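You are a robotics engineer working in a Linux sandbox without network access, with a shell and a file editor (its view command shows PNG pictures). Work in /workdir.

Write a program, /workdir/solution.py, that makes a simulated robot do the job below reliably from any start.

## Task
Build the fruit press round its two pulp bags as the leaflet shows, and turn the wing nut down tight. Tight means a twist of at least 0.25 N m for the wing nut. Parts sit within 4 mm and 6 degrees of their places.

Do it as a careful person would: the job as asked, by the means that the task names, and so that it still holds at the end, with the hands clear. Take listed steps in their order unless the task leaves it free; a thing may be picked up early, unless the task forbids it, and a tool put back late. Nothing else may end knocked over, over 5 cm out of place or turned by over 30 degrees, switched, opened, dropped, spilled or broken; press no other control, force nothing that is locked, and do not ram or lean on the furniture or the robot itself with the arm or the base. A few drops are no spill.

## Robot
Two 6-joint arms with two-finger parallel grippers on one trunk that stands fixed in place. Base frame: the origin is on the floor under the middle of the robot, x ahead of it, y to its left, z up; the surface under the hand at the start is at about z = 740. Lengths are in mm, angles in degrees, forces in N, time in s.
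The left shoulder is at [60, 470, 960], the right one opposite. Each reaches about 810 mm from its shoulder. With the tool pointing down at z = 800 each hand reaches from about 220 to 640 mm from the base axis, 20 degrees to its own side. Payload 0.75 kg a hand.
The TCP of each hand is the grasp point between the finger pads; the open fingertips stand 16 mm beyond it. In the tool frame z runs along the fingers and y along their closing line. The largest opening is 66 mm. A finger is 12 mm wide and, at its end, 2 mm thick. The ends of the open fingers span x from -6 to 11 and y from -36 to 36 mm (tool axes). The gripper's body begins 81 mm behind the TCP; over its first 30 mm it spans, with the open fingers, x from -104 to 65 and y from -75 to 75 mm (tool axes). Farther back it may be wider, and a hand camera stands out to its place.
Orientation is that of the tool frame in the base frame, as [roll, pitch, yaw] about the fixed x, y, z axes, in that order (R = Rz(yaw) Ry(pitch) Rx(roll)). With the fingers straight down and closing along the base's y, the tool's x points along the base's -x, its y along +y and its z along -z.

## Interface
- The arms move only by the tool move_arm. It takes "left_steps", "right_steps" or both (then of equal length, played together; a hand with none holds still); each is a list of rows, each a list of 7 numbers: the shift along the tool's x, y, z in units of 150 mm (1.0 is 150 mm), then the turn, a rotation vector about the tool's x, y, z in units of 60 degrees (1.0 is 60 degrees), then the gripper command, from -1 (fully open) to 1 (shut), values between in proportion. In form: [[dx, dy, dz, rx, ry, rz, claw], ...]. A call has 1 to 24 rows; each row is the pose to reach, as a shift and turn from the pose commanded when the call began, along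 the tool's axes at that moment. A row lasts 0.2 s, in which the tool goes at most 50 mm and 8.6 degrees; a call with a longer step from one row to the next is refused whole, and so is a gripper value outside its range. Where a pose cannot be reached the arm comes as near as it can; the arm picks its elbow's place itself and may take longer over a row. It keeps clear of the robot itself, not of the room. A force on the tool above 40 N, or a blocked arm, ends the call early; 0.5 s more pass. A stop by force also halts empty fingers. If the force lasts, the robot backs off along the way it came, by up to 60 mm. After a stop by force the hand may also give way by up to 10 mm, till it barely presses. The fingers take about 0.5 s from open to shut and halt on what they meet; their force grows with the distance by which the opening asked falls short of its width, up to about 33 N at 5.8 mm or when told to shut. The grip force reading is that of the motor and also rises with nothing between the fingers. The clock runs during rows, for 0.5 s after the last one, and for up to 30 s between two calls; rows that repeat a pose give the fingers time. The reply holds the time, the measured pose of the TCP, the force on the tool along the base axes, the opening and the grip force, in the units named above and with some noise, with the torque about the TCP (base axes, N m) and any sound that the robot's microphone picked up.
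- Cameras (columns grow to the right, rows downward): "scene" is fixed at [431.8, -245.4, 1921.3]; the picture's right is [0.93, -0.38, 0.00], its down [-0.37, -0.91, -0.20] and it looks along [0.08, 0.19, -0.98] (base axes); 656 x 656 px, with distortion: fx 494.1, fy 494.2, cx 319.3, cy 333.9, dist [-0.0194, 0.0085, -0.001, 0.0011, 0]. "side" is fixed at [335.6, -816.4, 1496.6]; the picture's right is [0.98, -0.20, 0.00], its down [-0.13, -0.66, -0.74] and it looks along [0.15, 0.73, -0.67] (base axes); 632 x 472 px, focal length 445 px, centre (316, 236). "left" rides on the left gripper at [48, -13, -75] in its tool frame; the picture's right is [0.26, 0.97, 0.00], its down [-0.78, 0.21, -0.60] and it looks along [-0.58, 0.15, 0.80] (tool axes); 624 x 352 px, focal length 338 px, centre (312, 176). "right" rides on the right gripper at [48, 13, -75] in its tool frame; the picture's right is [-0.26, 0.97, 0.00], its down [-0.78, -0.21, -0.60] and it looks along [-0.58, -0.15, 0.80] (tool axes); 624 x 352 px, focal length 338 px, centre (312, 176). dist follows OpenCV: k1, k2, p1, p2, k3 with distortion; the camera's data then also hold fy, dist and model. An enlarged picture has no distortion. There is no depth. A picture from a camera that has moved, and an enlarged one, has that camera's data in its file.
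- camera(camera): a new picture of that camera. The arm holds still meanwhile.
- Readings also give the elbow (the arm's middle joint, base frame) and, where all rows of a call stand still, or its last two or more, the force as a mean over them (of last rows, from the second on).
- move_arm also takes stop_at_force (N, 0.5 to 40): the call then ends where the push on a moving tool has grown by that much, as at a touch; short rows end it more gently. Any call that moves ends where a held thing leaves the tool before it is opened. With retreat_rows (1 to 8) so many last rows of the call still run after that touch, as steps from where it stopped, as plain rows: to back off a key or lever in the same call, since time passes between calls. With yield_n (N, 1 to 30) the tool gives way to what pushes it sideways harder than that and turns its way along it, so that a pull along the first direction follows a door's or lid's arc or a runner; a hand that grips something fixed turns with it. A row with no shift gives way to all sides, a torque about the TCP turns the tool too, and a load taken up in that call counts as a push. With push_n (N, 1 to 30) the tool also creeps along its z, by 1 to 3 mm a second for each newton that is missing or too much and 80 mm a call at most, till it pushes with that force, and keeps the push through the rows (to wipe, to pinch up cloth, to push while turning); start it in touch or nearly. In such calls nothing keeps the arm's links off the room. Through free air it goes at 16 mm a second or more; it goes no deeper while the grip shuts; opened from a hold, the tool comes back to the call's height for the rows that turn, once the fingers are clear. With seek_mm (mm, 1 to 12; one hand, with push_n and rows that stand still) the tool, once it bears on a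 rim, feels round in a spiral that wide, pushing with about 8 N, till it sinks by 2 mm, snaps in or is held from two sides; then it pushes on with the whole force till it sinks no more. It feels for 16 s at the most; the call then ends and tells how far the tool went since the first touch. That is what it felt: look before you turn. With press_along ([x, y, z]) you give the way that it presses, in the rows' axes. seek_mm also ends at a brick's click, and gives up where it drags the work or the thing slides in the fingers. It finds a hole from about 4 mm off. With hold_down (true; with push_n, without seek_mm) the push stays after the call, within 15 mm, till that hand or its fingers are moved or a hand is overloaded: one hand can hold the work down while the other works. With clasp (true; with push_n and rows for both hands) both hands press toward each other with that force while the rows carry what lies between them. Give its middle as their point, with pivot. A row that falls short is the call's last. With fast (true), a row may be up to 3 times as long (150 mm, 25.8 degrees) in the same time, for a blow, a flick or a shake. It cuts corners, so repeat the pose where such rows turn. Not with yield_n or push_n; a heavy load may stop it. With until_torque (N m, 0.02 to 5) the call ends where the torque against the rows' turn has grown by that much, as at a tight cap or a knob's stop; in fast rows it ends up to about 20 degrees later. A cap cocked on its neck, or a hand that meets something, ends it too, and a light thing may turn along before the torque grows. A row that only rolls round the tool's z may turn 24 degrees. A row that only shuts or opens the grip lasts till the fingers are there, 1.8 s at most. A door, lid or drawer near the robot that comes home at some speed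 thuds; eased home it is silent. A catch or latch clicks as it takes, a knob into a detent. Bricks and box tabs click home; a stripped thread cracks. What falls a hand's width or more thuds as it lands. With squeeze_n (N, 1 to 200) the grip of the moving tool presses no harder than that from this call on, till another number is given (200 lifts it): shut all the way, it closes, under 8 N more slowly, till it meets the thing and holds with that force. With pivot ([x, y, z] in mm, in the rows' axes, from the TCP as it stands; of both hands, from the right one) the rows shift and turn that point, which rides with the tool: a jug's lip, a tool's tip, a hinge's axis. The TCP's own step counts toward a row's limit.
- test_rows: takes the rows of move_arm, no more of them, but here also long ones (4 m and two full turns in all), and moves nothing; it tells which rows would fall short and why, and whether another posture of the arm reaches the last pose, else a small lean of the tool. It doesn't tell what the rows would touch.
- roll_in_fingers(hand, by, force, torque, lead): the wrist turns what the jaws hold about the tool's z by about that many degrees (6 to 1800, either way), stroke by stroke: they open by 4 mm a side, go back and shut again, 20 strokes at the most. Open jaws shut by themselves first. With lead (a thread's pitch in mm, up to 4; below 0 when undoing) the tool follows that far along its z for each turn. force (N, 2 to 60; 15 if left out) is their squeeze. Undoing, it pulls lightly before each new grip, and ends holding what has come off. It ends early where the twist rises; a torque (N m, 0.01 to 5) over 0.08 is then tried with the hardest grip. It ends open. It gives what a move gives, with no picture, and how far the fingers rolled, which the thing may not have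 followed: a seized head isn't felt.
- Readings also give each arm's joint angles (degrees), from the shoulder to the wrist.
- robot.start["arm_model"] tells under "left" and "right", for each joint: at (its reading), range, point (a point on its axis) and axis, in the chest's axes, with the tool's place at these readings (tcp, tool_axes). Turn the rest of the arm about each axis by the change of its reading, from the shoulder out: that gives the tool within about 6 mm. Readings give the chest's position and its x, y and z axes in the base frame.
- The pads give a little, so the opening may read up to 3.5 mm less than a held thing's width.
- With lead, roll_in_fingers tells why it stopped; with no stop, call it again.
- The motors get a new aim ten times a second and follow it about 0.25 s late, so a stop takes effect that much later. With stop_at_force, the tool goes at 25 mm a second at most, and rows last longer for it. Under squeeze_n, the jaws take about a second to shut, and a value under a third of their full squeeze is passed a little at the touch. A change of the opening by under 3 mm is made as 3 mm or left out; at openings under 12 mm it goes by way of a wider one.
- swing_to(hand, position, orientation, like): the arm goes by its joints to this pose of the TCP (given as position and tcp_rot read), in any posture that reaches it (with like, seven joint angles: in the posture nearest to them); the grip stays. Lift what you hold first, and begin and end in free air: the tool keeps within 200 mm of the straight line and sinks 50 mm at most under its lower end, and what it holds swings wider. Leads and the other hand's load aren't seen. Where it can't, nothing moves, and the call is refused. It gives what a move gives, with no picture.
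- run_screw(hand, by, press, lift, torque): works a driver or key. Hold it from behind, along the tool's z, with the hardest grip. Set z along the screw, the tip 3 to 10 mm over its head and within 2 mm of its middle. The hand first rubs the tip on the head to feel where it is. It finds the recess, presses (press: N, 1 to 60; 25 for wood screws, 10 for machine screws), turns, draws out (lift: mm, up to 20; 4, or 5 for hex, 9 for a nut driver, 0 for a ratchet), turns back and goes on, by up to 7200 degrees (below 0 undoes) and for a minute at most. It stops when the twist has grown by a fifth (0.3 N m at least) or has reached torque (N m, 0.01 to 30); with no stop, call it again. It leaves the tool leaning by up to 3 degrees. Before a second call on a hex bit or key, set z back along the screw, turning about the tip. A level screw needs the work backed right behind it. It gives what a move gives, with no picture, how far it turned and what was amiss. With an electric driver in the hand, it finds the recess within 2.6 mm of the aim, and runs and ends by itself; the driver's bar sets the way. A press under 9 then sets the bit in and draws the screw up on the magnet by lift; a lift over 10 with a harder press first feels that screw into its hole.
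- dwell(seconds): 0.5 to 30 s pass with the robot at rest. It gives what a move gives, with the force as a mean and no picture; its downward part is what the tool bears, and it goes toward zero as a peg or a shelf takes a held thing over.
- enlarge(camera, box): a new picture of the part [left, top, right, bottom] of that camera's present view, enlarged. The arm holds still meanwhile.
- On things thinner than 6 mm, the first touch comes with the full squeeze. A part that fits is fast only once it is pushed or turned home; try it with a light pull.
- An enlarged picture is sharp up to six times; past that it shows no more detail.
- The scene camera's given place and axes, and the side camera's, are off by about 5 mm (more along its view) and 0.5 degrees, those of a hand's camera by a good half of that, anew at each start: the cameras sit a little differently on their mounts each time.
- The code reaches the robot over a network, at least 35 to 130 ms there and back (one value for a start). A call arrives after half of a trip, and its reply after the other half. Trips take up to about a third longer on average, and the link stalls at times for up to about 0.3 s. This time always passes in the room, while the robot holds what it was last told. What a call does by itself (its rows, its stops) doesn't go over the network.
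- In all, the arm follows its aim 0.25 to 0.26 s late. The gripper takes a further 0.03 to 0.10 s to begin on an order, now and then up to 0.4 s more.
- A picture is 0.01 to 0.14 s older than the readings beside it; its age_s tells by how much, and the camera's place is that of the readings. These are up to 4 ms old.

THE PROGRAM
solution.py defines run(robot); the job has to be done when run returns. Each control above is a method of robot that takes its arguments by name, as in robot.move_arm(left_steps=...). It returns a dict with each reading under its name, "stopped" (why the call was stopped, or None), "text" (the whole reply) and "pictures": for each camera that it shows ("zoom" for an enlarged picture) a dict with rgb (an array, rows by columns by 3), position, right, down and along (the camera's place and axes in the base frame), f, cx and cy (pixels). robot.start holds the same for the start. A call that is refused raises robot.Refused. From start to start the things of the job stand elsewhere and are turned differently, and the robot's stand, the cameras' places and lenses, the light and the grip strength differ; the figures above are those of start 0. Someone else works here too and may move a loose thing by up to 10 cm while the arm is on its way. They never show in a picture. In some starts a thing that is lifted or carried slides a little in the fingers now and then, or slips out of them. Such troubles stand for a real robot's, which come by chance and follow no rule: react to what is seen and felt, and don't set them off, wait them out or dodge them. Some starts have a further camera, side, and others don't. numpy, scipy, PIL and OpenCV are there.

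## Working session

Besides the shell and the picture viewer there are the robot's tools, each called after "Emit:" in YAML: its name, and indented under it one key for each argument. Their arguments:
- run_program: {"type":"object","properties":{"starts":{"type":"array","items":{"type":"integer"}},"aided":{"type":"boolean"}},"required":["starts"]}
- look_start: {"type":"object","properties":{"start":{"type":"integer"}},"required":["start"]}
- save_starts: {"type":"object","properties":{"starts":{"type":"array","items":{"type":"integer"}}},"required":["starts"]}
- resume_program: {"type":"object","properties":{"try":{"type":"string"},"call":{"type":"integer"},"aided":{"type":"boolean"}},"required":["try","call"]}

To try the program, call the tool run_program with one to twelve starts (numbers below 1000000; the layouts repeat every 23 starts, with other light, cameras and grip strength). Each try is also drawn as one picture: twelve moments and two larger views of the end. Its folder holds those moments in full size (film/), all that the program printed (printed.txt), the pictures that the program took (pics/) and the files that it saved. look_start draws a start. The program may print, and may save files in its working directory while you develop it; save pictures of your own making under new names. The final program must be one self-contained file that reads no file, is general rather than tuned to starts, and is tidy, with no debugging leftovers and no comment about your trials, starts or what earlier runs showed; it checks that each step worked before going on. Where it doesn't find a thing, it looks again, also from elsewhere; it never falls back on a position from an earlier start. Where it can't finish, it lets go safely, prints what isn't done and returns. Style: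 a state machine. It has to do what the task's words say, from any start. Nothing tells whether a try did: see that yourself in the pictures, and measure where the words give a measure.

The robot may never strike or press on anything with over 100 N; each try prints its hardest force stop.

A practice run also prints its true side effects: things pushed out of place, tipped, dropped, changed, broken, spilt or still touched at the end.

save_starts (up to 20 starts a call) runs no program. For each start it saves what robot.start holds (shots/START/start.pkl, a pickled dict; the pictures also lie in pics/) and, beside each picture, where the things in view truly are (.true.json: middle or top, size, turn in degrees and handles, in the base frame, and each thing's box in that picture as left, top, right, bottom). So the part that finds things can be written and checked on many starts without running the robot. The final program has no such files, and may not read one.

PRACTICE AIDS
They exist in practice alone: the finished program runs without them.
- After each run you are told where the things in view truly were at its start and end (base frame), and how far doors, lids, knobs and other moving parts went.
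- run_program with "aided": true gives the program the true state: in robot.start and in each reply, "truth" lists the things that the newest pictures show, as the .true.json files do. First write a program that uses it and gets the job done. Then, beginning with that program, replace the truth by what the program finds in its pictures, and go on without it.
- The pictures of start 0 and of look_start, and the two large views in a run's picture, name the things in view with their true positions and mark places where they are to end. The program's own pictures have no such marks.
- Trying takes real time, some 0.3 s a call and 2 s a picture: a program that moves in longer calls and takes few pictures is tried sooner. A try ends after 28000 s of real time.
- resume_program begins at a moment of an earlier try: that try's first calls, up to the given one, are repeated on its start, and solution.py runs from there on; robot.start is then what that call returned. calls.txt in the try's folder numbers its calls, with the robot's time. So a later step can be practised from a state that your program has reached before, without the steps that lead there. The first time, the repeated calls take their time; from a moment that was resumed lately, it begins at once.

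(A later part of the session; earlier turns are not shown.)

```bash
cd /workdir; cat src/80_machine.py; cat src/52_nudging.py
```

```text
# ---------------------------------------------------------------- the state machine

class State(enum.Enum):
    (START, SURVEY, CHOOSE, NUDGE, PICK, EXAMINE, CARRY, HAND_OVER, PUT, LAY_DOWN, CHECK, ADJUST, CRANK, TIGHTEN,
     RECOVER, FINISH, END) = range(17)


class Builder:
    """Works through the leaflet. Each state is a method that returns the next state."""
    # How many setbacks it takes for one part, and in all, before it gives up.
    PATIENCE, ENDURANCE = 28, 70

    def __init__(self, robot):
        self.cell, self.jobs, self.snug, self.tight = Cell(robot), list(LEAFLET), False, False
        self.plan = self.values = self.placed = self.sought = self.troubled = None
        self.surveys = self.passes = self.adjustments = self.twists = 0
        self.mishaps = self.misses = self.setbacks = self.all_setbacks = 0
        self.failures, self.nudges, self.flaws = [], [], []

    @property
    def job(self):
        return self.jobs[0].at(self.cell.press)

    @property
    def holder(self):
        return next((arm for arm in self.cell.arms if arm.load), None)

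    def run(self, state=State.START):
        while state is not State.END:
            try:
                state = getattr(self, state.name.lower())()
            except (Trouble, self.cell.robot.Refused, ArithmeticError, LookupError, ValueError, cv2.error) as trouble:
                print(f"{state.name}: {trouble}")
                self.troubled, state = state, self.set_back(State.RECOVER)

    def set_back(self, state):
        """Counts a setback; gives the state, or FINISH if there have been too many."""
        self.setbacks, self.all_setbacks = self.setbacks + 1, self.all_setbacks + 1
        return state if self.setbacks < self.PATIENCE and self.all_setbacks < self.ENDURANCE else State.FINISH

    def start(self):
        self.cell.find_press()
        return State.SURVEY

    def survey(self):
        """Looks round the part with which something went otherwise than planned; if it is not there, all over the bench."""
        sought, self.sought = self.sought, None
        self.surveys += 1
        self.cell.survey(30 * heading(137 * self.surveys) * (self.surveys > 1), sought)
        return State.SURVEY if sought and self.cell.lacks(sought.kind) else State.CHOOSE

    def rate_grasps(self):
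        self.values = {arm: self.job.values(arm, self.cell.obstacles()) for arm in self.cell.arms}

    def plan_for(self, parts):
        """A Taking of one of the parts; a Nudge instead if there is none, or only a doubtful one."""
        task = self.cell.arms, parts, self.job, self.values, self.cell.obstacles, self.failures
        taking, stuck = plan_taking(*task), self.misses % 3 == 2
        doubtful = taking and taking.leaning and self.job.kind.weight < LIGHT and len(self.nudges) % 4 < 3
        nudge = plan_nudging(*task, self.nudges) if not taking or stuck or doubtful else None
        return nudge if nudge and (not taking or stuck or nudge.final or taking.score < 3) else taking

    def choose(self):
        """Plans to take a part for the next place, or to move one so that it can be taken.
        One that lies on the press goes first; if it is stuck in the place itself, it has to stay."""
        cell, job = self.cell, self.job
        parts = [part for part in cell.loose if part.kind is job.kind]
        if not parts:
            raise Trouble(f"no {job.kind.name} is in view")
        self.rate_grasps()
        on_press = [part for part in parts if np.hypot(*part.middle[:2]) < 100 and part.middle[2] > 800]
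        for some in filter(None, (on_press, parts)):
            self.plan = self.plan_for(some)
            if self.plan:
                return State.NUDGE if isinstance(self.plan, Nudge) else State.PICK
            for part in on_press:
                if np.linalg.norm(part.middle - job.middle) < 15:
                    cell.loose.remove(part)
                    self.flaws.append(f"set a {part.kind.name} right")
                    return self.build_in(part)
        raise Trouble(f"no {job.kind.name} can be taken")

    def attempt(self, skill):
        """Carries out the plan for a loose part; if that fails, the part has to be found anew."""
        part, tool = self.plan.part, self.plan.tool
        self.sought = part
        try:
            return skill(self.cell, self.plan)
        except Trouble:
            self.failures.append(tool)
            self.misses, part.quality = self.misses + 1, 0.0
            raise

    def nudge(self):
        self.nudges.append(self.plan)
        self.attempt(nudge_part)
        self.misses = 0
        return self.set_back(State.SURVEY)

    def pick(self):
        self.passes = self.mishaps = self.adjustments = 0
        return State.CARRY if self.attempt(pick) else State.EXAMINE

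    def examine(self):
        """Finds out how the load sits now. The hoop would swivel if it were held out sideways."""
        arm = self.holder
        if arm.load.kind is not HOOP:
            examine(self.cell, arm)
        elif not look_in_hand(self.cell, arm) or abs(arm.opening - HOOP_WALL) > 2.2:
            return State.LAY_DOWN
        return State.CARRY

    def carry(self):
        """Plans to put the load in its place, else to pass it to the other hand, else to lay it down."""
        arm, other, obstacles = self.holder, self.cell.other(self.holder), self.cell.obstacles()
        self.placed = self.sought = None
        if self.mishaps >= 3:
            return State.LAY_DOWN
        hold = arm, arm.load, arm.width
        putting, passing = plan_putting(*hold, self.job, obstacles), None
        poor = not self.passes and putting and putting.score < self.values[other].max() - PASSING - 2
        if poor or (not putting and self.passes < 4):
            passing = plan_passing(*hold, other, self.values[other], obstacles)
        if not putting and not passing and self.passes < 3 and arm.load.kind.weight < LIGHT:
            passing = plan_lending(*hold, other, self.values[arm], obstacles)
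        self.plan = passing or putting
        return State.HAND_OVER if passing else State.PUT if putting else State.LAY_DOWN

    def hand_over(self):
        as_planned = hand_over(self.cell, self.holder, *self.plan)
        self.passes += 1
        return State.CARRY if as_planned else State.EXAMINE

    def put(self):
        self.cell.travel(self.holder, self.plan.way_in.q[-1], self.plan.sweep)
        self.placed = Part(self.job.kind, self.plan.goal)
        put(self.cell, self.holder, self.job, self.plan, self.placed)
        return State.CHECK

    def lay_down(self):
        self.sought = lay_down(self.cell, self.holder)
        return self.set_back(State.SURVEY)

    def check(self):
        """Measures the part that was just put; it may need shifting, or taking out again."""
        cell, seen = self.cell, inspect(self.cell, self.placed)
        level, height = misfit(seen, self.placed.pose)
        if seen.quality > CLEAR_FIT and seen.kind in SHIFTABLE and WELL < level < 3 and height < 1 and self.adjustments < 3:
            self.plan = plan_adjusting(cell.arms, seen, self.placed.pose, cell.obstacles())
            if self.plan:
                return State.ADJUST
        self.placed = None
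        if seen.quality < CLEAR_FIT:
            raise Trouble(f"the {seen.kind.name} is not in its place")
        if max(level, height) < 1:
            return self.build_in(seen)
        print(f"CHECK: the {seen.kind.name} does not sit right")
        cell.loose.append(seen)
        return self.set_back(State.CHOOSE)

    def adjust(self):
        self.adjustments += 1
        self.cell.loose.append(self.plan.part)
        try:
            adjust(self.cell, self.plan, self.placed.pose)
        finally:
            self.cell.loose.remove(self.plan.part)
        return State.CHECK

    def build_in(self, part):
        self.cell.built.append(part)
        self.jobs.pop(0)
        self.setbacks, self.misses, self.nudges = 0, 0, []
        return State.CHOOSE if self.jobs else State.CRANK

    def crank(self):
        if thread_left(self.cell) > STROKE:
            crank_nut(self.cell)
        return State.TIGHTEN

    def tighten(self):
        went, self.snug, self.tight = twist_nut(self.cell, self.snug)
        self.twists += 1
        if self.tight:
            return State.FINISH
        return State.CRANK if went > 8 and self.twists < 40 else self.set_back(State.CRANK)

    def recover(self):
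        """Frees the hands, and finds out what they hold."""
        cell = self.cell
        self.mishaps += 1
        reply = cell.robot.dwell(seconds=0.5)
        for arm in cell.arms:
            arm.read(reply)
            arm.slack.forget()
            if arm.opening < 4:
                arm.hold(None)
        for arm in sorted(cell.arms, key=lambda arm: arm.load is not None):
            other = cell.other(arm)
            near = other.solids() + bodies(filter(None, (other.load and other.held, not self.holder and self.placed)))
            if not arm.load and arm.claw == 1 and arm.opening > 4:
                arm.set_jaws(arm.opening + 2 * STAND_OFF)
            if arm.room(arm.q, cell.obstacles() + GROUND + near) < 15:
                back_off(cell, arm, [Z] if arm.load else backward(arm.tool), near)
        if self.holder:
            return State.CARRY if self.troubled is State.EXAMINE else State.EXAMINE
        if not self.jobs:
            self.jobs, self.placed = LEAFLET[-1:], cell.built.pop()
        if self.setbacks % 4 == 3:
            self.sought = None
        return State.START if cell.scene is None else State.CHECK if self.placed else State.SURVEY

    def finish(self):
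        """Lets go, clears the hands, and tells what is left to do."""
        steps = [functools.partial(lay_down, self.cell, self.holder)] * (self.holder is not None)
        for step in steps + [functools.partial(self.cell.park, arm) for arm in self.cell.arms]:
            try:
                step()
            except (Trouble, self.cell.robot.Refused) as trouble:
                print(f"FINISH: {trouble}")
        left = self.flaws + [f"fit the {job.kind.name}" for job in self.jobs] + ["tighten the wing nut"] * (not self.tight)
        print("Not done: " + ", ".join(left) if left else "The press is built and the wing nut is tight.")
        return State.END


def run(robot):
    Builder(robot).run()


# ---------------------------------------------------------------- planning to move a part with the fingertips

FINGERTIP, HOVER = np.array([5.5, 0, 16]), 7.0
# Parts under this weight may be dragged along the bench by their top, and passed to and fro.
LIGHT = 0.06
# Standing a bag up: how far the fingertips have drawn and sunk, and how hard they draw and press down.
TIPPING = np.array([(0, 2, 0, 8), (7, 2, 2, 8), (28, 2, 2, 8), (35, 2, 0, 8), (70, 2, 0, 8), (84, -8, 0, 0)])
TIPPING_TOUCH = -11 * Z


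class Nudge(Taking):
    """How the fingertips move a part without holding it. They come to it like in a Taking, go on by the
    shift touch, make a level stroke, and bring it from the pose start to the pose outcome.
    final: it can be taken there."""

    def __init__(self, arm, part, tool, opening, q, score, touch, stroke, outcome):
        super().__init__(arm, part, inv(part.pose) @ tool, None, opening, 0.0, q, score)
        self.touch, self.stroke, self.start, self.outcome, self.final = touch, stroke, part.pose, outcome, False
        self.on_top, self.tips = unit(touch)[2] < -0.5, outcome[2, :3] @ part.pose[2, :3] < 0.7


class Contact:
    """The best tool poses in which an arm's fingertips can hover over a spot on a part."""

    def __init__(self, arm, part, spot, normal, opening, obstacles):
        self.arm, self.part, self.opening, self.obstacles = arm, part, opening, obstacles
        self.touch = -(HOVER + 5 * (normal[2] < 0.5) + opening / 5) * normal
        azimuths = [azimuth(-normal)] if opening else azimuth(part.middle - arm.shoulder) + np.arange(-100, 101, 20)
        aims = (turn(Z, azimuths)[:, None, None] @ turn(Y, np.array([114, 125, 136, 141.5, 147, 158, 169, 180]))[:, None]
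                @ turn(Z, [0, 180] + [90, -90] * (not opening))).reshape(-1, 4, 4)
        tools = shift(spot - self.touch) @ aims @ shift(-FINGERTIP)
        scores = appraise(arm, tools[:, None], opening, obstacles + part.solids)[0]
        self.tools = tools[ranked(scores + np.abs(aims[:, 2, 0]) - 2 * aims[:, :3, 2] @ normal, 36)[::1 if opening else 2]]

    def nudges(self, stroke, outcome):
        """The best Nudge, if any, that makes a stroke from here."""
        paths = shift(self.touch + np.outer((0, 0.3, 0.65, 1), stroke)) @ self.tools[:, None]
        scores, q = appraise(self.arm, paths, self.opening, self.obstacles)
        return [Nudge(self.arm, self.part, self.tools[i], self.opening, q[i], scores[i], self.touch, stroke, outcome)
                for i in ranked(scores - 0.07 * np.arange(len(paths)), 1)]


def flats(part):
    """Spots on a part, with their normals, that are wide enough for a fingertip."""
    spots, normals = apply(part.pose, part.kind.points), part.kind.normals @ part.pose[:3, :3].T
    around = 7 * unit(np.cross(normals[:, None], np.vstack([np.eye(3), -np.eye(3)])))
    wide = part.solids.distance((spots - 3 * normals)[:, None] + around * (np.abs(around[..., 2:]) < 5.5), 1).max(1) < 0
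    return spots[wide], normals[wide]


def flanks(stave):
    """Spots round a lying stave, however it is tilted, each with the level normal of its outline."""
    axis, corners = stave.pose[:3, 2], stave.kind.corners @ stave.pose[:3, :3].T
    along, across = unit([axis * [1, 1, 0], np.cross(Z, axis)])
    for normal, station in ((along, 0), (-along, 0), *itertools.product((across, -across), (-54, -30, 0, 30, 54))):
        face = corners[np.argsort(corners @ normal)[-4:]]
        spot = stave.middle + face.mean(0) + station * axis + np.ptp(face @ normal) / 2 * (normal - Z)
        ground = MAT if MAT_COLUMN.distance(spot + np.outer((0, 8), normal)).min() < 6 else TABLE
        if spot[2] > ground - 0.5:
            yield np.append(spot[:2], max(spot[2], ground + 4.5)), normal, 0.0


def handholds(part):
    """Spots far apart to push a part by its side, or to drag a light one by its top, each with its normal
    and the fingers' opening. A fallen bag is pushed by an end; spread fingers keep it from swerving."""
    if fallen(part):
        across, axis = unit(part.pose[:3, 1] * [1, 1, 0]), part.pose[:3, 2]
        return [(part.middle + 43 * end + aside * across, end, opening) for end in (axis, -axis)
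                for aside, opening in ((0, 36.0), (0, 0.0), (25, 0.0), (-25, 0.0))]
    spots, normals = flats(part)
    tops, sides, holds = (normals[:, 2] > 0.65) & (part.kind.weight < LIGHT), np.abs(normals[:, 2] + 0.08) < 0.57, []
    inside = part.solids.distance((spots - 4 * normals)[:, None] + np.outer(np.arange(-30, 31), Z), 1) < 0
    lowest, height = inside.argmax(1) - 30, inside.sum(1)
    spots[:, 2] += sides * (lowest + np.minimum(height / 2, 15) - 4 * normals[:, 2])
    sides &= (lowest > -30) & (GROUND.distance(spots) > 3)
    if part.kind is STAVE and abs(part.pose[2, 2]) < 0.3:
        sides[:], holds = False, list(flanks(part))
    for some, count in ((np.nonzero(tops)[0], 5), (np.nonzero(sides)[0], 12)):
        chosen = list(some[:1])
        while len(chosen) < min(count, len(some)):
            marks = spots + 15 * normals
            chosen.append(some[np.linalg.norm(marks[some, None] - marks[chosen], axis=2).min(1).argmax()])
        holds += [(spots[i], normals[i], 0.0) for i in chosen]
    return holds


def unhindered(part, poses, obstacles):
    """Whether a part can go through the poses (last stack axis) without running into the obstacles."""
    sunk = np.minimum(obstacles.distance(apply(part.pose, part.kind.dots), 0), 0)
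    return (obstacles.distance(apply(poses, part.kind.dots), 0) - sunk).min((-1, -2)) > -1.5


def slidings(part, spot, normal, opening, obstacles, steps=8):
    """The strokes from a spot that slide a part along the bench, and not off it, each with its outcome.
    A part swerves when one fingertip pushes it by its side."""
    on_top = normal[2] > 0.5
    ways = AROUND if on_top else heading(azimuth(-normal) + np.array([0, 17, -17, 33, -33][:3 if opening else 5]))
    strokes = np.vstack([length * ways for length in (20, 40, 65, 95, 125)])
    gyration = 0.72 * ((part.points - part.middle)[:, :2] ** 2).sum(1).max()
    poses = [part.pose + np.zeros((len(strokes), 1, 1))]
    for step in range(steps):
        contact = spot + strokes * step / steps
        lever = (contact - poses[-1][:, :3, 3]) * [1, 1, 0]
        spin = (not on_top and not opening) * np.cross(lever, strokes / steps)[:, 2] / (gyration + (lever ** 2).sum(1))
        poses.append(shift(contact + strokes / steps) @ turn(Z, np.degrees(spin)) @ shift(-contact) @ poses[-1])
    x, y = poses[-1][:, :2, 3].T
    free = (x > np.clip(part.middle[0] - 21, -244, -200)) & (x < 260) & (np.abs(y) < 540)
    poses = np.stack(poses[1:], 1)
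    free &= unhindered(part, poses, obstacles) & unhindered(part, pose(part.pose[:3, :3], poses[..., :3, 3]), GROUND)
    if not on_top:
        free &= angle_between(-poses[:, -1, :3, :3] @ (normal @ part.pose[:3, :3]), strokes) < 50
    elif apply(part.pose, part.kind.corners)[:, 2].min() > MAT - 5:
        # Pressed beyond the mat's edge, a part on the mat tips.
        free &= np.maximum(MAT_COLUMN.distance(spot + strokes), MAT_COLUMN.distance(spot)) < -7
    return [(stroke, T if obstacles.distance(apply(T, part.kind.dots) - 6 * Z, 1).min() < 0 else settled(part.kind, T))
            for stroke, T in zip(strokes[free], poses[free, -1])]


def tippings(part, obstacles):
    """The ways to stand a fallen bag on an end: the fingertips press on it near that end and draw it over.
    For each end: tool paths with their merits, the stroke and the outcome. The mat's edge may be under
    the bag's side when it stands, but should not lie across its way."""
    askew, pitches, rolls = np.array(list(itertools.product((0, 18, -18, 36, -36), (58, 51, 44), (0, 180, 90, -90)))).T
    for way in np.outer((1, -1), part.pose[:3, 2])[:2 * fallen(part)]:
        ahead, up = unit(way * [1, 1, 0]), unit(Z - way[2] * way)
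        hinge, spot = part.middle + 40 * way - 19.5 * up, part.middle + 22 * way + 19.5 * up
        poses = shift(hinge) @ turn(np.cross(Z, ahead), np.linspace(0, angle_between(way, -Z), 7)) @ shift(-hinge) @ part.pose
        outside = MAT_COLUMN.distance(apply(poses[-1], part.kind.corners))
        clear = max(outside.min(), -outside.max())
        if unhindered(part, shift(4 * Z) @ poses[1:], obstacles.grown(3)):
            tools = shift(spot) @ pointing(azimuth(ahead) + askew, pitches, rolls) @ shift(-FINGERTIP)
            crossing = np.ptp(MAT_COLUMN.distance(poses[-1, :3, 3] + np.outer((0, 1), ahead))) ** 2
            merits = (crossing * (min(clear - 25, 0) / 4 - 8 * (clear < 2))
                      - np.abs(pitches - 57) / 10 - np.abs(askew) / 12 - (rolls % 180 == 0))
            stops = np.vstack([-TIPPING_TOUCH, TIPPING[[0, 4, 5], :2] @ [ahead, -Z]])
            yield shift(stops) @ tools[:, None], merits, TIPPING[-1, 0] * ahead, poses[-1]


def promise(shoulders, tools, openings, obstacles):
    """A score for tool poses that falls off smoothly where they are cramped or out of reach."""
    wrists = tools[..., None, :3, 3] - HAND * tools[..., None, :3, 2]
    stretch = np.linalg.norm(wrists - shoulders, axis=-1).min(-1)
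    return hand_room(tools, openings, obstacles) / 2 - np.maximum(stretch - 540, 0) / 7


def prospect(shoulders, part, obstacles):
    """How handily a part would lie, to be taken or stood up."""
    if fallen(part):
        return max(((promise(shoulders, paths[::4], 0.0, obstacles).min(1) + merits[::4]).max()
                    for paths, merits, *_ in tippings(part, obstacles)), default=-40)
    grasps = Grasps.of(part.kind)
    tools = part.pose @ grasps.poses
    twin, index = np.nonzero((tools[..., 2, 2] < -0.4) & (np.abs(tools[..., 2, 1]) < 0.6) & (tools[..., 2, 0] > -0.1))
    some = slice(0, None, len(index) // 100 + 1)
    scores = promise(shoulders, tools[twin, index][some], grasps.widths[index][some] + 2 * STAND_OFF, obstacles)
    return (np.sort(np.append(scores + grasps.merits[index][some], [-40] * 5))[-5:].mean()
            + obstacles.distance(part.points, 40).mean() / 6 - 10 * pinned(part, obstacles))


def staleness(part, touch, stroke, outcome, past):
    """What speaks against a nudge: that it leads to where the part lies or has lain,
    or that one of the past Nudges was like it and left the part here."""
    def alike(A, B):
        return np.exp(-(twist(inv(A) @ B @ part.kind.twins) ** 2).sum(1).min() / 400)

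    return 4 * alike(part.pose, outcome) + sum(
        6 * alike(old.start, outcome)
        + 4 * alike(old.start, part.pose) * (angle_between(old.touch, touch) < 30) * (1 + (angle_between(old.stroke, stroke) < 40))
        for old in past)


def nudging_options(arms, part, obstacles, past):
    """The ways to nudge a part, each as its worth, its outcome, and a function that gives the Nudges for it."""
    shoulders, prospects = np.array([arm.shoulder for arm in arms]), {}
    arms = [arm for arm, shoulder in zip(arms, shoulders) if np.linalg.norm(part.middle - shoulder) < 830]

    def tips(arm, paths, merits, stroke, outcome):
        scores, q = appraise(arm, paths, 0.0, obstacles)
        return [Nudge(arm, part, paths[i, 0], 0.0, q[i], scores[i] + merits[i] - merits.max(), TIPPING_TOUCH, stroke, outcome)
                for i in ranked(scores + merits, 6)[::2]]

    for (paths, merits, *move), arm in itertools.product(tippings(part, obstacles), arms):
        yield 9 + merits.max() - staleness(part, -Z, *move, past), move[1], functools.partial(tips, arm, paths, merits, *move)
    for hold in handholds(part):
        contacts = [contact for contact in (Contact(arm, part, *hold, obstacles) for arm in arms) if len(contact.tools)]
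        # On a part's top the fingertips tend to slide, the more so if it slopes or has been tried already.
        doubt = (not hold[2]) + (hold[1][2] > 0.5) * (3 + 250 * (1 - hold[1][2]) ** 2 + sum(old.on_top for old in past))
        for stroke, outcome in slidings(part, *hold, obstacles) if contacts else ():
            change = twist(shift(-part.middle) @ outcome @ inv(part.pose) @ shift(part.middle))
            key = tuple((change / 6).round())
            if key not in prospects:
                prospects[key] = (prospect(shoulders, Part(part.kind, outcome), obstacles)
                                  - np.linalg.norm(change * [1, 1, 1, 0, 0, 1.5]) / 50)
            worth = prospects[key] - doubt - staleness(part, -hold[1], stroke, outcome, past)
            yield from ((worth, outcome, functools.partial(contact.nudges, stroke, outcome)) for contact in contacts)


def best_nudges(arms, parts, surroundings, failures, past, count):
    """Some possible Nudges with outcomes of all sorts, the best first."""
    options, found = [option for part in parts for option in nudging_options(arms, part, surroundings(part), past)], []
    for worth, outcome, nudges in sorted(options, key=lambda option: -option[0]):
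        if len(found) < count and sum(gone(outcome, other.outcome) < 25 for other in found) < 2:
            for nudge in nudges():
                nudge.score += worth - 7 * likeness(nudge.tool, failures)
                found += [nudge] * nudge.find_way(surroundings(nudge.part))
    return sorted(found, key=lambda nudge: -nudge.score)


def plan_nudging(arms, parts, job, values, surroundings, failures, past):
    """The best Nudge after which one of the parts can be taken, else the one that lets a good one follow;
    None if there is none."""
    def after(nudge):
        return arms, [Part(job.kind, nudge.outcome)], lambda _: surroundings(nudge.part)

    def outlook(nudge):
        following = [nudge] if nudge.tips else best_nudges(*after(nudge), [], [*past, nudge], 4)
        return nudge.score / 2 + max((then.score for then in following), default=-60)

    nudges = best_nudges(arms, parts, surroundings, failures, past, 30)
    for nudge in nudges[:12]:
        _, moved, others = after(nudge)
        nudge.final = nudge.score > 7 if nudge.tips else bool(plan_picking(arms, moved, job, values, others, [], SQUARE))
        if nudge.final:
            return nudge
    return max(nudges, key=outlook, default=None)


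def plan_adjusting(arms, part, goal, obstacles):
    """The best Nudge that drags a part in the press by its top to a goal close by; None if there is none.
    From its trailing end, a tall part is least likely to tip."""
    spots, normals = flats(part)
    nudges, way = [], unit((goal[:3, 3] - part.middle) * [1, 1, 0])
    for spot in spots[normals[:, 2] > 0.9]:
        stroke = (apply(goal @ inv(part.pose), spot[None])[0] - spot) * [1, 1, 0]
        outcome = shift(stroke) @ part.pose
        left = np.linalg.norm(apply(outcome - goal, part.kind.corners)[:, :2], axis=1).max()
        for nudge in (nudge for arm in arms for nudge in Contact(arm, part, spot, Z, 0.0, obstacles).nudges(stroke, outcome)):
            nudge.score -= 2 * left + (spot - part.middle) @ way / 8
            nudges.append(nudge)
    return next((nudge for nudge in sorted(nudges, key=lambda nudge: -nudge.score)[:10] if nudge.find_way(obstacles)), None)
```

```bash
cd /workdir; ls runs/031* | head -30; ls runs/031*/*300* | head; cat fv.py; cat devlog.py; cat rs.py
```

```text
runs/031_start300:
calls.txt
data.pkl
film
film.png
fits
log.txt
pics
printed.txt
solution.py
start.pkl
states.pkl
survey109.jpg
survey109.pkl
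survey124.jpg
survey124.pkl
survey139.jpg
survey139.pkl
survey154.jpg
survey154.pkl
survey24.jpg
survey24.pkl
survey39.jpg
survey39.pkl
survey54.jpg
survey54.pkl
survey79.jpg
survey79.pkl
survey94.jpg
survey94.pkl
import sys,cv2,numpy as np
# fv.py run start n n n ... : fit overlays in rows up to 1500 px
out=sys.argv[1]; ims=[]
for a in sys.argv[2:]:
    if ':' in a: d='/workdir/runs/%03d_start%s'%(int(a.split(':')[0]),a.split(':')[1]); continue
    if a[0]=='p':
        import glob; fs=sorted(glob.glob(d+'/pics/*.png'),key=lambda f:int(f.split('/')[-1].split('_')[0])); fs=[f for f in fs if not f.split('/')[-1].startswith('000')]; im=cv2.imread(fs[int(a[1:])-1]); ims.append(cv2.resize(im,(im.shape[1]*300//im.shape[0],300),interpolation=cv2.INTER_AREA)); continue
    lo,hi=(a.split('-')*2)[:2]
    for n in range(int(lo),int(hi)+1):
        im=cv2.imread(d+'/fits/%03d.jpg'%n)
        if im is not None: ims+=np.split(im,im.shape[1]//300,1)
rows=[[]]
for im in ims:
    if sum(i.shape[1] for i in rows[-1])+im.shape[1]>1600: rows.append([])
    rows[-1].append(im)
rows=[np.hstack(r) for r in rows]; W=max(r.shape[1] for r in rows)
cv2.imwrite(f'/workdir/tmp/{out}.png',np.vstack([np.pad(r,((0,0),(0,W-r.shape[1]),(0,0))) for r in rows]))


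# ======================================================================== development only
import pickle, time, os, traceback, sys
np.set_printoptions(precision=1, suppress=True, linewidth=250)
class D: move={}; cap=1e9; log=None; pics=0; time=0; calls=0; servo=[]; n=0; fits=[]; robot=None; states={}; real={}
def LOG(*a):
    if D.log is None: D.log=open('log.txt','w',buffering=1)
    print(f'{D.time:.0f}s c{D.calls} u{time.process_time():.0f}',*a,file=D.log)
class Spy:
    def __init__(s,r): s.r=r; s.start=r.start; s.Refused=r.Refused
    def __getattr__(s,name):
        f=getattr(s.r,name)
        def g(**k):
            if D.time>D.cap: raise Enough()
            t0=time.time()
            try: r=f(**k)
            except s.Refused as e: LOG('REFUSED',name,e); raise
            if name=='swing_to': LOG('  swing_to',np.round(k['like']),r[k['hand']+'_joint angles'])
            D.calls+=1; D.real[name]=D.real.get(name,0)+time.time()-t0; D.time=r.get('time',D.time); D.reply=r
            if name in('camera','enlarge'):
                D.pics+=1
                for p in r['pictures'].values(): p['index']=D.pics
            else: D.move=r
            for w in ('short','reach','itself','near as','cannot','could not'):
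                if name in('move_arm','swing_to') and w in r.get('text','') and not r.get('stopped'): LOG('TEXT',r['text'][max(0,r['text'].index(w)-80):r['text'].index(w)+120].replace('\n',' ')); break
            if r.get('stopped'): LOG('STOPPED',name,r['stopped'],[(r.get(h+'_moment'),r.get(h+'_contact_force')) for h in HANDS])
            return r
        return g
def wrap(owner,name,after=None,before=None):
    f=owner[name] if isinstance(owner,dict) else getattr(owner,name)
    def g(*a,**k):
        b=before(*a,**k) if before else None
        r=f(*a,**k)
        try:
            if after: after(r,b,*a,**k)
        except Exception: LOG('LOGGING',traceback.format_exc()[-300:])
        return r
    if isinstance(owner,dict): owner[name]=g
    else: setattr(owner,name,g)
_of=View.of.__func__
def _of2(cls,picture,*a,**k):
    v=_of(cls,picture,*a,**k); v.index=picture.get('index'); return v
View.of=classmethod(_of2)
def tile(view,part,guess,cover,size=300):
    d=np.linalg.norm(part.middle-view.eye); radius=np.linalg.norm(part.kind.corners,axis=1).max()+18
    k=max(size/(2*radius*view.focal/d),size/view.size[0]); c=np.clip(view.project(part.middle),np.minimum(size/2/k,view.size/2),np.maximum(view.size-size/2/k,view.size/2))
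    M=np.array([[k,0,size/2-k*c[0]],[0,k,size/2-k*c[1]]])
    im=cv2.warpAffine((255*(np.clip(view.image[...,::-1]-12,0,255)/255)**.75).astype(np.uint8),M,(size,size))
    e=part.kind.edges.at(part.pose); L=D.cell.built[0].edges
    for e,col,cv in ((e,(0,255,0),cover+part.kind.core.at(part.pose)),(L,(255,128,0),cover.grown(-1)+part.solids)):
        e=e[view.shown(e,cv)]
        for a,b in zip(view.project(e.points-.4*e.halves),view.project(e.points+.4*e.halves)):
            cv2.line(im,tuple(((M@[*a,1])*16).astype(int).tolist()),tuple(((M@[*b,1])*16).astype(int).tolist()),col,1,cv2.LINE_AA,4)
    cv2.putText(im,f'{D.n}/{getattr(view,"index","")} q{part.quality:.2f}',(3,14),0,.45,(255,255,255),1)
    return im
def _measured(r,b,cell,part,views,frame,sigmas,wide,cover,others=()):
    D.cell=cell; D.n+=1; who=sys._getframe(2).f_code.co_name
    LOG(f'  fit{D.n} {who} {part.kind.name} q{r.quality:.2f} views',[getattr(v,'index',None) for v in views],'d',twist(inv(frame)@r.pose@inv(part.pose)@frame),'at',r.middle)
    os.makedirs('fits',exist_ok=True)
    if views: cv2.imwrite(f'fits/{D.n:03d}.jpg',np.hstack([tile(v,r,part,cover) for v in views]),[1,88])
    D.fits.append(dict(n=D.n,who=who,kind=part.kind.name,guess=part.pose,pose=r.pose,q=r.quality,frame=frame,sigmas=sigmas,wide=wide,cover=(cover.planes.astype(np.float32),cover.corners.astype(np.float32)) if who!='close_in' else None,built=[(p.kind.name,p.pose) for p in cell.built],
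        views=[dict(index=getattr(v,'index',None),T=v.T,doubt=v.doubt,q=getattr(v,'q',None),opening=getattr(v,'opening',None),cover=(v.cover.planes.astype(np.float32),v.cover.corners.astype(np.float32))) for v in views],arms=[(a.q,a.opening,a.tool) for a in cell.arms]))
wrap(Cell,'measure',_measured)
_refine=locate_camera
def _located(r,T0,view,*a):
    LOG(f'    cam {getattr(view,"index","top")}',*((f'q{r.quality:.2f} n{r.count}',r.d[:3],r.d[3:].round(2).tolist()) if r else ['none']))
wrap(globals(),'locate_camera',_located)
def _zoomed(r,T0,cell,*a):
    if np.abs(T0-cell.press).max()>1e-6: LOG('    PRESS MOVED to',twist(cell.press)[[0,1,5]])
wrap(Cell,'press_zoom',_zoomed,lambda cell,*a:cell.press.copy())
_solve=Fit.solve
def _solve2(f,*a,**k):
    r=_solve(f,*a,**k)
    if f.edges is BASE.edges: LOG(f'    pan q{f.quality:.2f} n{f.count}',f.d[[0,1,5]])
    return r
Fit.solve=_solve2
def _glided(r,q0,arm,*tools,**k):
    want=arm.joints(tools[-1],arm.q); aim=joints_near(arm.hand,arm.q,arm.aim)
    D.servo.append(dict(hand=arm.hand,q0=q0,want=want,aim=aim,q=arm.q,weight=arm.slack.weight,kind=arm.load and arm.load.kind.name,free=k.get('free',True),legs=len(tools),time=D.time,state=arm.slack.state.copy(),force=D.move[arm.hand+'_contact_force'],op='glide'))
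    foot=PAD if not arm.load else apply(arm.load.pose,arm.load.kind.corners)[np.argsort(apply(arm.held.pose,arm.load.kind.corners)[:,2])[:len(arm.load.kind.corners)//2]].mean(0)
    LOG(f'  glide {arm.hand[0]}{"" if k.get("free",True) else "*"} {np.linalg.norm(arm.tool[:3,3]-arm.calibration.tool(q0)[:3,3]):.0f}mm miss',arm.miss(tools[-1],foot),'F',np.round(D.move[arm.hand+'_contact_force']),*(['M',D.move[arm.hand+'_moment']] if sys._getframe(2).f_code.co_name=='wring' else []),f'open {arm.opening}')
wrap(Arm,'glide',_glided,lambda arm,*a,**k:arm.q.copy())
def _swung(r,q0,arm,*stops):
    q=stops[-1]
    D.servo.append(dict(hand=arm.hand,q0=q0,want=q,aim=joints_near(arm.hand,arm.q,arm.aim),q=arm.q,weight=arm.slack.weight,kind=arm.load and arm.load.kind.name,free=True,time=D.time,op='swing'))
    LOG(f'  swing {arm.hand[0]}',q.round().astype(int),len(stops),'err',arm.q-q)
wrap(Arm,'swing',_swung,lambda arm,*a:arm.q.copy())
wrap(Arm,'set_jaws',lambda r,b,arm,o,*a,**k:LOG(f'  jaws {arm.hand[0]} {o:.0f} -> {arm.opening} force',D.move.get(arm.hand+'_finger_force')))
def _surveyed(r,b,cell,*a):
    LOG('survey',' '.join(f'{p.kind.name[:3]}{p.middle.round().astype(int).tolist()}q{p.quality*100:.0f}'.replace(', ',',') for p in cell.loose))
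    for a in cell.arms: LOG('cal',a.hand,a.calibration.values[6:12],a.calibration.values[16:])
wrap(Cell,'survey',_surveyed)
def _finder(r,b,f,top,views,parts):
    D.finder=f
wrap(Finder,'__init__',_finder)
def _top(r,b,cell,*a):
    f=D.finder; im=(255*(np.clip(f.top.image[...,::-1]-12,0,255)/255)**.8).astype(np.uint8)
    for p in f.parts:
        e=p.kind.edges.at(p.pose); e=e[f.top.shown(e,p.kind.core.at(p.pose))]
        cv2.polylines(im,f.top.project(e.points[:,None]+e.halves[:,None]*[[.5],[-.5]]).round().astype(np.int32),False,(0,255,0),1)
    cv2.imwrite(f'survey{D.pics}.jpg',cv2.rotate(im,cv2.ROTATE_90_COUNTERCLOCKWISE))
    pickle.dump(dict(scene=cell.scene,pics=D.pics,built=[(p.kind.name,p.pose) for p in cell.built],loose=[(p.kind.name,p.pose,p.quality) for p in cell.loose],views=[dict(index=v.index,T=v.T,doubt=v.doubt,cover=(v.cover.planes,v.cover.corners)) for v in f.views[1:]]),open(f'survey{D.pics}.pkl','wb')); D.finder=None
wrap(Cell,'survey',_top)
wrap(globals(),'look_at_nut',lambda r,b,cell,t:LOG(f'NUT asked {t:.0f} went {r:.0f} z {cell.built[-1].middle[2]:.2f} yaw {azimuth(cell.built[-1].pose[:,0]):.0f} gap {thread_left(cell):.2f}'))
wrap(globals(),'plan_twisting',lambda r,b,*a:LOG('TWIST',r[0].hand,'dir',r[1][:3,2],'x',r[1][:3,0],'q',r[2].q[0].round(),'angle',r[3]))
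wrap(globals(),'plan_cranking',lambda r,b,*a:LOG('CRANK',r[0].hand,r[1],r[2].round()))
wrap(globals(),'twist_nut',lambda r,b,*a:LOG('TWISTED nut %.0f snug %s tight %s'%r))
def _seated(r,T0,arm,T):
    who=sys._getframe(2).f_code.co_name
    if who=='examine': LOG('  EXAMINED moved',twist(shift(-PAD)@arm.load.pose@inv(T0)@shift(PAD)),'pad',apply(inv(arm.load.pose),PAD[None])[0])
wrap(globals(),'seat',_seated,lambda arm,T:arm.load.pose.copy())
def _examined(r,b,cell,arm):
    D.n+=1; os.makedirs('fits',exist_ok=True); cv2.imwrite(f'fits/{D.n:03d}.jpg',np.hstack([tile(v,arm.held,arm.held,Solids()) for v in D.lv[-4:]]),[1,88]); LOG(f'  fit{D.n} examine')
D.lv=[]
wrap(globals(),'load_views',lambda r,b,*a:setattr(D,'lv',D.lv[-2:]+r))
wrap(globals(),'examine',_examined)
wrap(globals(),'inspect',lambda r,b,cell,part:LOG('  MISFIT',r.kind.name,np.round(misfit(r,part.pose),2).tolist(),twist(shift(-part.middle)@r.pose@pose(part.pose[:3,:3].T))))
class Enough(BaseException): pass
def describe(p):
    if isinstance(p,tuple): return 'pass '+describe(p[1])
    if isinstance(p,Nudge): return f'nudge {"TIP " if p.tips else "top " if p.touch[2]<-3 else "side "}{p.part.kind.name}{p.part.middle.round()} {p.arm.hand} tip{apply(p.tool,FINGERTIP[None])[0].round()} dir{p.tool[:3,2].round(2).tolist()} stroke{p.stroke.round()} to{p.outcome[:3,3].round()} score {p.score:.1f}'
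    if isinstance(p,Taking): return f'take {p.part.kind.name}{p.part.middle.round()} {p.arm.hand} w{p.width:.0f} pad{apply(p.grasp,PAD[None])[0].round()} dir{p.tool[:3,2].round(2).tolist()} q{p.q.round()} way{p.way.shifts[1].round()} then {p.taker and p.taker.hand} score {p.score:.1f} skew {np.linalg.norm(twist(inv(p.grasp)@p.approach)[3:]):.0f}{"L"*int(p.leaning)}'
    if isinstance(p,Putting): return f'put {p.goal[:3,3].round()} drop {p.drop} q{p.way_in.q[0].round()} in{p.way_in.shifts.round().tolist()} back{p.way_back.shifts[1].round()} score {p.score:.1f}'
    return str(p)
def snapshot(b):
    c=b.cell; P=lambda ps:[(p.kind.name,p.pose,p.quality) for p in ps]
    return dict(calls=D.calls,left=len(b.jobs),loose=P(c.loose),built=P(c.built),scene=c.scene,close_up=c.close_up,whole={k:(v[:,:,:0] if k=='rgb' else v) for k,v in c.robot.start['pictures']['scene'].items()},
        arms=[dict(aim=a.aim,q=a.q,claw=a.claw,opening=a.opening,width=a.width,cal=dict(a.calibration.__dict__),slack={k:np.copy(v) for k,v in a.slack.__dict__.items() if k!='hand'},load=a.load and P([a.load])[0]) for a in c.arms])
for _s in State:
    if _s is not State.END:
        def _before(b,_s=_s):
            D.cell=b.cell; LOG(_s.name,b.jobs and b.job.kind.name,describe(b.plan) if _s.name in('PICK','HAND_OVER','PUT','NUDGE','ADJUST') else '')
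            if b.cell.scene is not None: D.states[D.calls,_s.name]=snapshot(b)
        def _state(b,f=getattr(Builder,_s.name.lower()),before=_before):
            try: before(b)
            except Exception: LOG('LOGGING',traceback.format_exc()[-300:])
            try: return f(b)
            except Trouble as e:
                if 'sent' in str(e) or 'reach' in str(e): LOG('  q',[a.q.round() for a in b.cell.arms],[f.name for f in traceback.extract_tb(e.__traceback__)])
                raise
            except Exception: LOG(traceback.format_exc()); raise
        setattr(Builder,_s.name.lower(),_state)
_print=print
def print(*a,**k):
    _print(*a,**k)
    if 'file' not in k: LOG('PRINT',*a)
def main(builder): builder.run()
def resume_from(robot): return None
def run(robot):
    try:
        spy=Spy(robot); src=resume_from(robot)
        if src:
            folder,call=src[:2]; folder='/workdir/runs/'+folder; D.time=robot.start.get('time',0)
            spy.start=pickle.load(open(folder+'/start.pkl' if os.path.exists(folder+'/start.pkl') else '/workdir/shots/%s/start.pkl'%folder.split('start')[1],'rb'))
        pickle.dump({k:v for k,v in spy.start.items() if k!='truth'},open('start.pkl','wb'))
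        b=Builder(spy)
        if src:
            S=pickle.load(open(folder+'/states.pkl','rb')); key=[k for k in S if k[0]==call][-1]; restore(b,S[key]); b.jobs=b.jobs[len(b.jobs)-S[key]['left']:]; D.calls=call; D.state=State[key[1]]; b.jobs and b.rate_grasps()
        main(b)
    except Enough: _print('cut off'); LOG('cut off')
    except Exception: LOG(traceback.format_exc()); _print(traceback.format_exc()[-600:])
    finally:
        pickle.dump(dict(servo=D.servo,fits=D.fits),open('data.pkl','wb')); pickle.dump(D.states,open('states.pkl','wb'))
        _print(f'time {D.time:.0f} calls {D.calls} pics {D.pics} cpu {time.process_time():.0f}'); LOG({k:round(v) for k,v in D.real.items()})
KIND={k.name:k for k in KINDS+(BASE,)}
def restore(b,s):
    c=b.cell; P=lambda ps:[Part(KIND[n],np.array(T),q) for n,T,q in ps]
    c.loose,c.built,c.scene=P(s['loose']),P(s['built']),s['scene']; c.close_up=s['close_up']; c.stands=RACK_SOLID+FURNITURE+TRUNK.at(s['arms'][0]['cal']['base'])
    for a,t in zip(c.arms,s['arms']):
        a.aim,a.q,a.claw,a.opening,a.width=t['aim'],t['q'],t['claw'],t['opening'],t['width']; a.calibration.__dict__.update(t['cal']); a.slack.__dict__.update(t['slack']); a.slack.weight=float(a.slack.weight)
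        a.load=t['load'] and P([t['load']])[0]
"""load a state of a run: b=state(run,start,call)"""
import sys,os,pickle,time,numpy as np,warnings; warnings.simplefilter('ignore')
os.makedirs('/workdir/tmp/rs',exist_ok=True); os.chdir('/workdir/tmp/rs')
exec(compile(open('/workdir/lib.py').read()+open('/workdir/devlog.py').read(),'sol.py','exec'),globals())
print=_print
def state(run,start,call,name=None):
    f=f'/workdir/runs/{run:03d}_start{start}'
    class R:
        class Refused(Exception): pass
    r=R(); r.start=pickle.load(open(f+'/start.pkl','rb')); b=Builder(r); S=pickle.load(open(f+'/states.pkl','rb'))
    key=[k for k in S if k[0]<=call and name in (None,k[1])][-1]; restore(b,S[key]); b.jobs=list(LEAFLET[len(LEAFLET)-S[key]['left']:]); b.key=key
    return b
def show(b):
    g=Grasps.of(b.job.kind); b.rate_grasps()
    for a,v in b.values.items():
        print(a.hand,np.isfinite(v).sum(),'of',len(v),' | '.join(f'{v[i]:.1f} w{g.widths[i]:.0f} pad{apply(g.poses[0,i],PAD[None])[0].round()} dir{g.poses[0,i,:3,2].round(1)} x{g.poses[0,i,:3,0].round(1)}'.replace(' -0.',' 0').replace('. ',' ').replace('  ',' ') for i in ranked(v,60)[::12]))
import glob,json
def picture(run,start,index):
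    fs=[f for f in sorted(glob.glob(f'/workdir/runs/{run:03d}_start{start}/pics/*.png'),key=lambda f:int(f.split('/')[-1].split('_')[0])) if not f.split('/')[-1].startswith('000')]
    p=json.load(open(fs[index-1][:-4]+'.json')); p['rgb']=cv2.imread(fs[index-1])[...,::-1]; p['index']=index; return p
def fit_of(run,start,n):
    f=[f for f in pickle.load(open(f'/workdir/runs/{run:03d}_start{start}/data.pkl','rb'))['fits'] if f['n']==n][0]; views=[]
    for v in f['views']:
        w=View.of(picture(run,start,v['index']),v['T'],Solids(*[a.astype(float) for a in v['cover']])); w.doubt=v['doubt']; views.append(w)
    return f,views,[Part(KIND[k],T) for k,T in f['built']]ls: cannot access 'runs/031*/*300*': No such file or directory
```

```bash
cd /workdir; grep -a "survey " runs/031_start300/log.txt | cut -c1-700 | head -4; grep -a "survey " runs/031_start316/log.txt | cut -c1-700 | head -3;  grep -a "survey " runs/030_start277/log.txt | cut -c1-700 | head -3
```

```text
75s c58 u45 survey hoo[-126,204,762]q75 bag[107,-206,795]q68 nut[-198,-368,765]q70 pla[-88,-313,759]q72 boa[-10,-195,763]q71 boa[86,-415,763]q65 blo[-179,-76,764]q73 blo[124,-294,762]q70 sle[-165,-155,792]q87 sta[-151,327,812]q60 sta[-189,46,757]q75 sta[64,502,745]q73 sta[-191,318,757]q74 sta[15,402,757]q77 sta[109,144,757]q78 sta[-80,370,767]q73 sta[111,296,758]q60 sta[-74,400,757]q65 bag[-30,-476,761]q57 sta[68,354,801]q55
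154s c101 u96 survey sle[-165,-155,792]q87 sta[109,144,757]q79 sta[15,402,757]q77 hoo[-126,204,762]q75 sta[-189,46,757]q75 sta[-191,318,757]q74 sta[-80,370,767]q74 blo[-179,-76,764]q73 sta[64,502,745]q73 pla[-88,-313,759]q72 boa[-10,-195,763]q71 blo[124,-294,762]q70 nut[-198,-368,765]q70 bag[107,-206,795]q68 sta[-74,399,757]q70 boa[86,-415,763]q65 sta[-151,327,812]q71 bag[-30,-476,761]q57 sta[68,354,801]q55 sta[112,300,757]q69
230s c141 u142 survey sle[-165,-155,792]q87 sta[109,144,757]q80 sta[15,402,757]q77 hoo[-126,204,762]q75 sta[-189,46,757]q75 sta[-80,370,767]q75 sta[-191,318,757]q74 blo[-179,-76,764]q73 sta[64,502,745]q73 pla[-88,-313,759]q72 sta[-151,327,812]q71 boa[-10,-195,763]q71 blo[124,-294,762]q70 sta[-74,400,757]q65 nut[-198,-368,765]q70 bag[107,-206,795]q68 boa[86,-415,763]q65 bag[-30,-476,761]q57 sta[68,354,801]q55 sta[-42,428,810]q78
320s c208 u155 survey sle[-165,-155,792]q89 sta[109,144,757]q80 sta[15,402,758]q75 hoo[-126,204,762]q76 sta[-80,370,768]q72 sta[-189,46,757]q74 sta[-191,318,757]q74 blo[-179,-76,764]q76 sta[64,502,746]q78 pla[-88,-313,758]q84 sta[-151,327,812]q71 boa[-10,-195,764]q72 blo[125,-294,763]q64 nut[-198,-368,765]q75 bag[107,-206,795]q68 sta[-74,400,757]q65 boa[86,-415,763]q62 bag[-30,-477,759]q71 sta[68,354,802]q60 sta[114,331,757]q71
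72s c58 u40 survey hoo[-126,250,762]q73 bag[99,-323,795]q64 bag[127,-173,795]q75 nut[-152,-419,765]q76 boa[-24,-347,763]q71 boa[-2,-228,763]q74 blo[-181,-87,764]q79 blo[-182,-289,763]q72 sle[-165,-155,792]q77 sta[-173,78,757]q82 sta[125,389,800]q60 sta[-121,197,776]q73 sta[-44,140,757]q81 sta[-184,126,757]q78 sta[25,332,812]q63 sta[10,267,782]q80 sta[101,441,755]q77 sta[-65,352,757]q71 sta[121,226,754]q70 pla[-170,-211,758]q71
144s c96 u133 survey sta[-173,78,757]q75 sta[10,267,782]q80 blo[-181,-87,764]q79 sta[-184,126,757]q82 sle[-165,-155,792]q77 sta[101,441,755]q77 nut[-152,-419,765]q76 bag[127,-173,795]q78 boa[-2,-228,763]q74 sta[-121,197,776]q73 hoo[-126,250,762]q73 blo[-182,-289,763]q72 sta[-65,352,757]q71 pla[-170,-211,758]q71 boa[-24,-347,763]q71 sta[121,226,754]q70 bag[99,-323,795]q64 sta[25,332,812]q63 sta[125,389,800]q60 sta[-23,174,812]q77
203s c133 u142 survey sta[-184,126,757]q78 sta[10,267,782]q80 blo[-180,-87,764]q80 bag[127,-173,795]q80 sle[-165,-155,792]q77 sta[101,441,755]q77 nut[-152,-419,765]q76 sta[-173,78,756]q77 boa[-2,-228,763]q74 sta[-121,197,776]q73 hoo[-126,250,762]q73 blo[-182,-289,763]q72 sta[-65,352,757]q71 pla[-170,-211,758]q71 boa[-25,-347,763]q82 sta[121,227,754]q74 bag[99,-323,795]q64 sta[25,332,812]q63 sta[125,389,800]q60 sta[-25,143,757]q82
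74s c58 u46 survey hoo[-126,204,761]q72 bag[107,-206,795]q66 nut[-198,-367,765]q66 pla[-88,-313,758]q60 boa[-10,-195,763]q61 boa[86,-415,763]q62 blo[-179,-76,764]q69 blo[124,-294,762]q61 sle[-165,-155,792]q81 sta[64,502,745]q83 sta[-191,319,757]q68 sta[-189,46,757]q73 sta[15,402,757]q76 sta[109,144,757]q77 sta[-80,371,766]q67 sta[111,296,757]q69 sta[-74,400,756]q61 sta[68,354,802]q61 sta[-151,327,811]q61 bag[-30,-476,762]q57
722s c569 u123 survey sta[109,144,757]q81 hoo[-126,204,761]q72 blo[-179,-76,764]q69 bag[107,-206,795]q66 nut[-198,-367,765]q66 boa[86,-415,763]q62 boa[-10,-195,763]q61 blo[124,-294,762]q61 pla[-88,-313,758]q60 bag[-30,-476,762]q57 sta[123,340,753]q67
801s c613 u181 survey sta[109,144,757]q81 hoo[-126,204,761]q72 blo[-179,-76,764]q69 bag[107,-206,795]q66 nut[-198,-367,765]q66 boa[86,-415,763]q62 boa[-10,-195,763]q61 blo[124,-294,762]q61 pla[-88,-313,758]q60 bag[-30,-476,762]q57 sta[123,340,753]q56
```

View /workdir/runs/031_start300/survey54.jpg

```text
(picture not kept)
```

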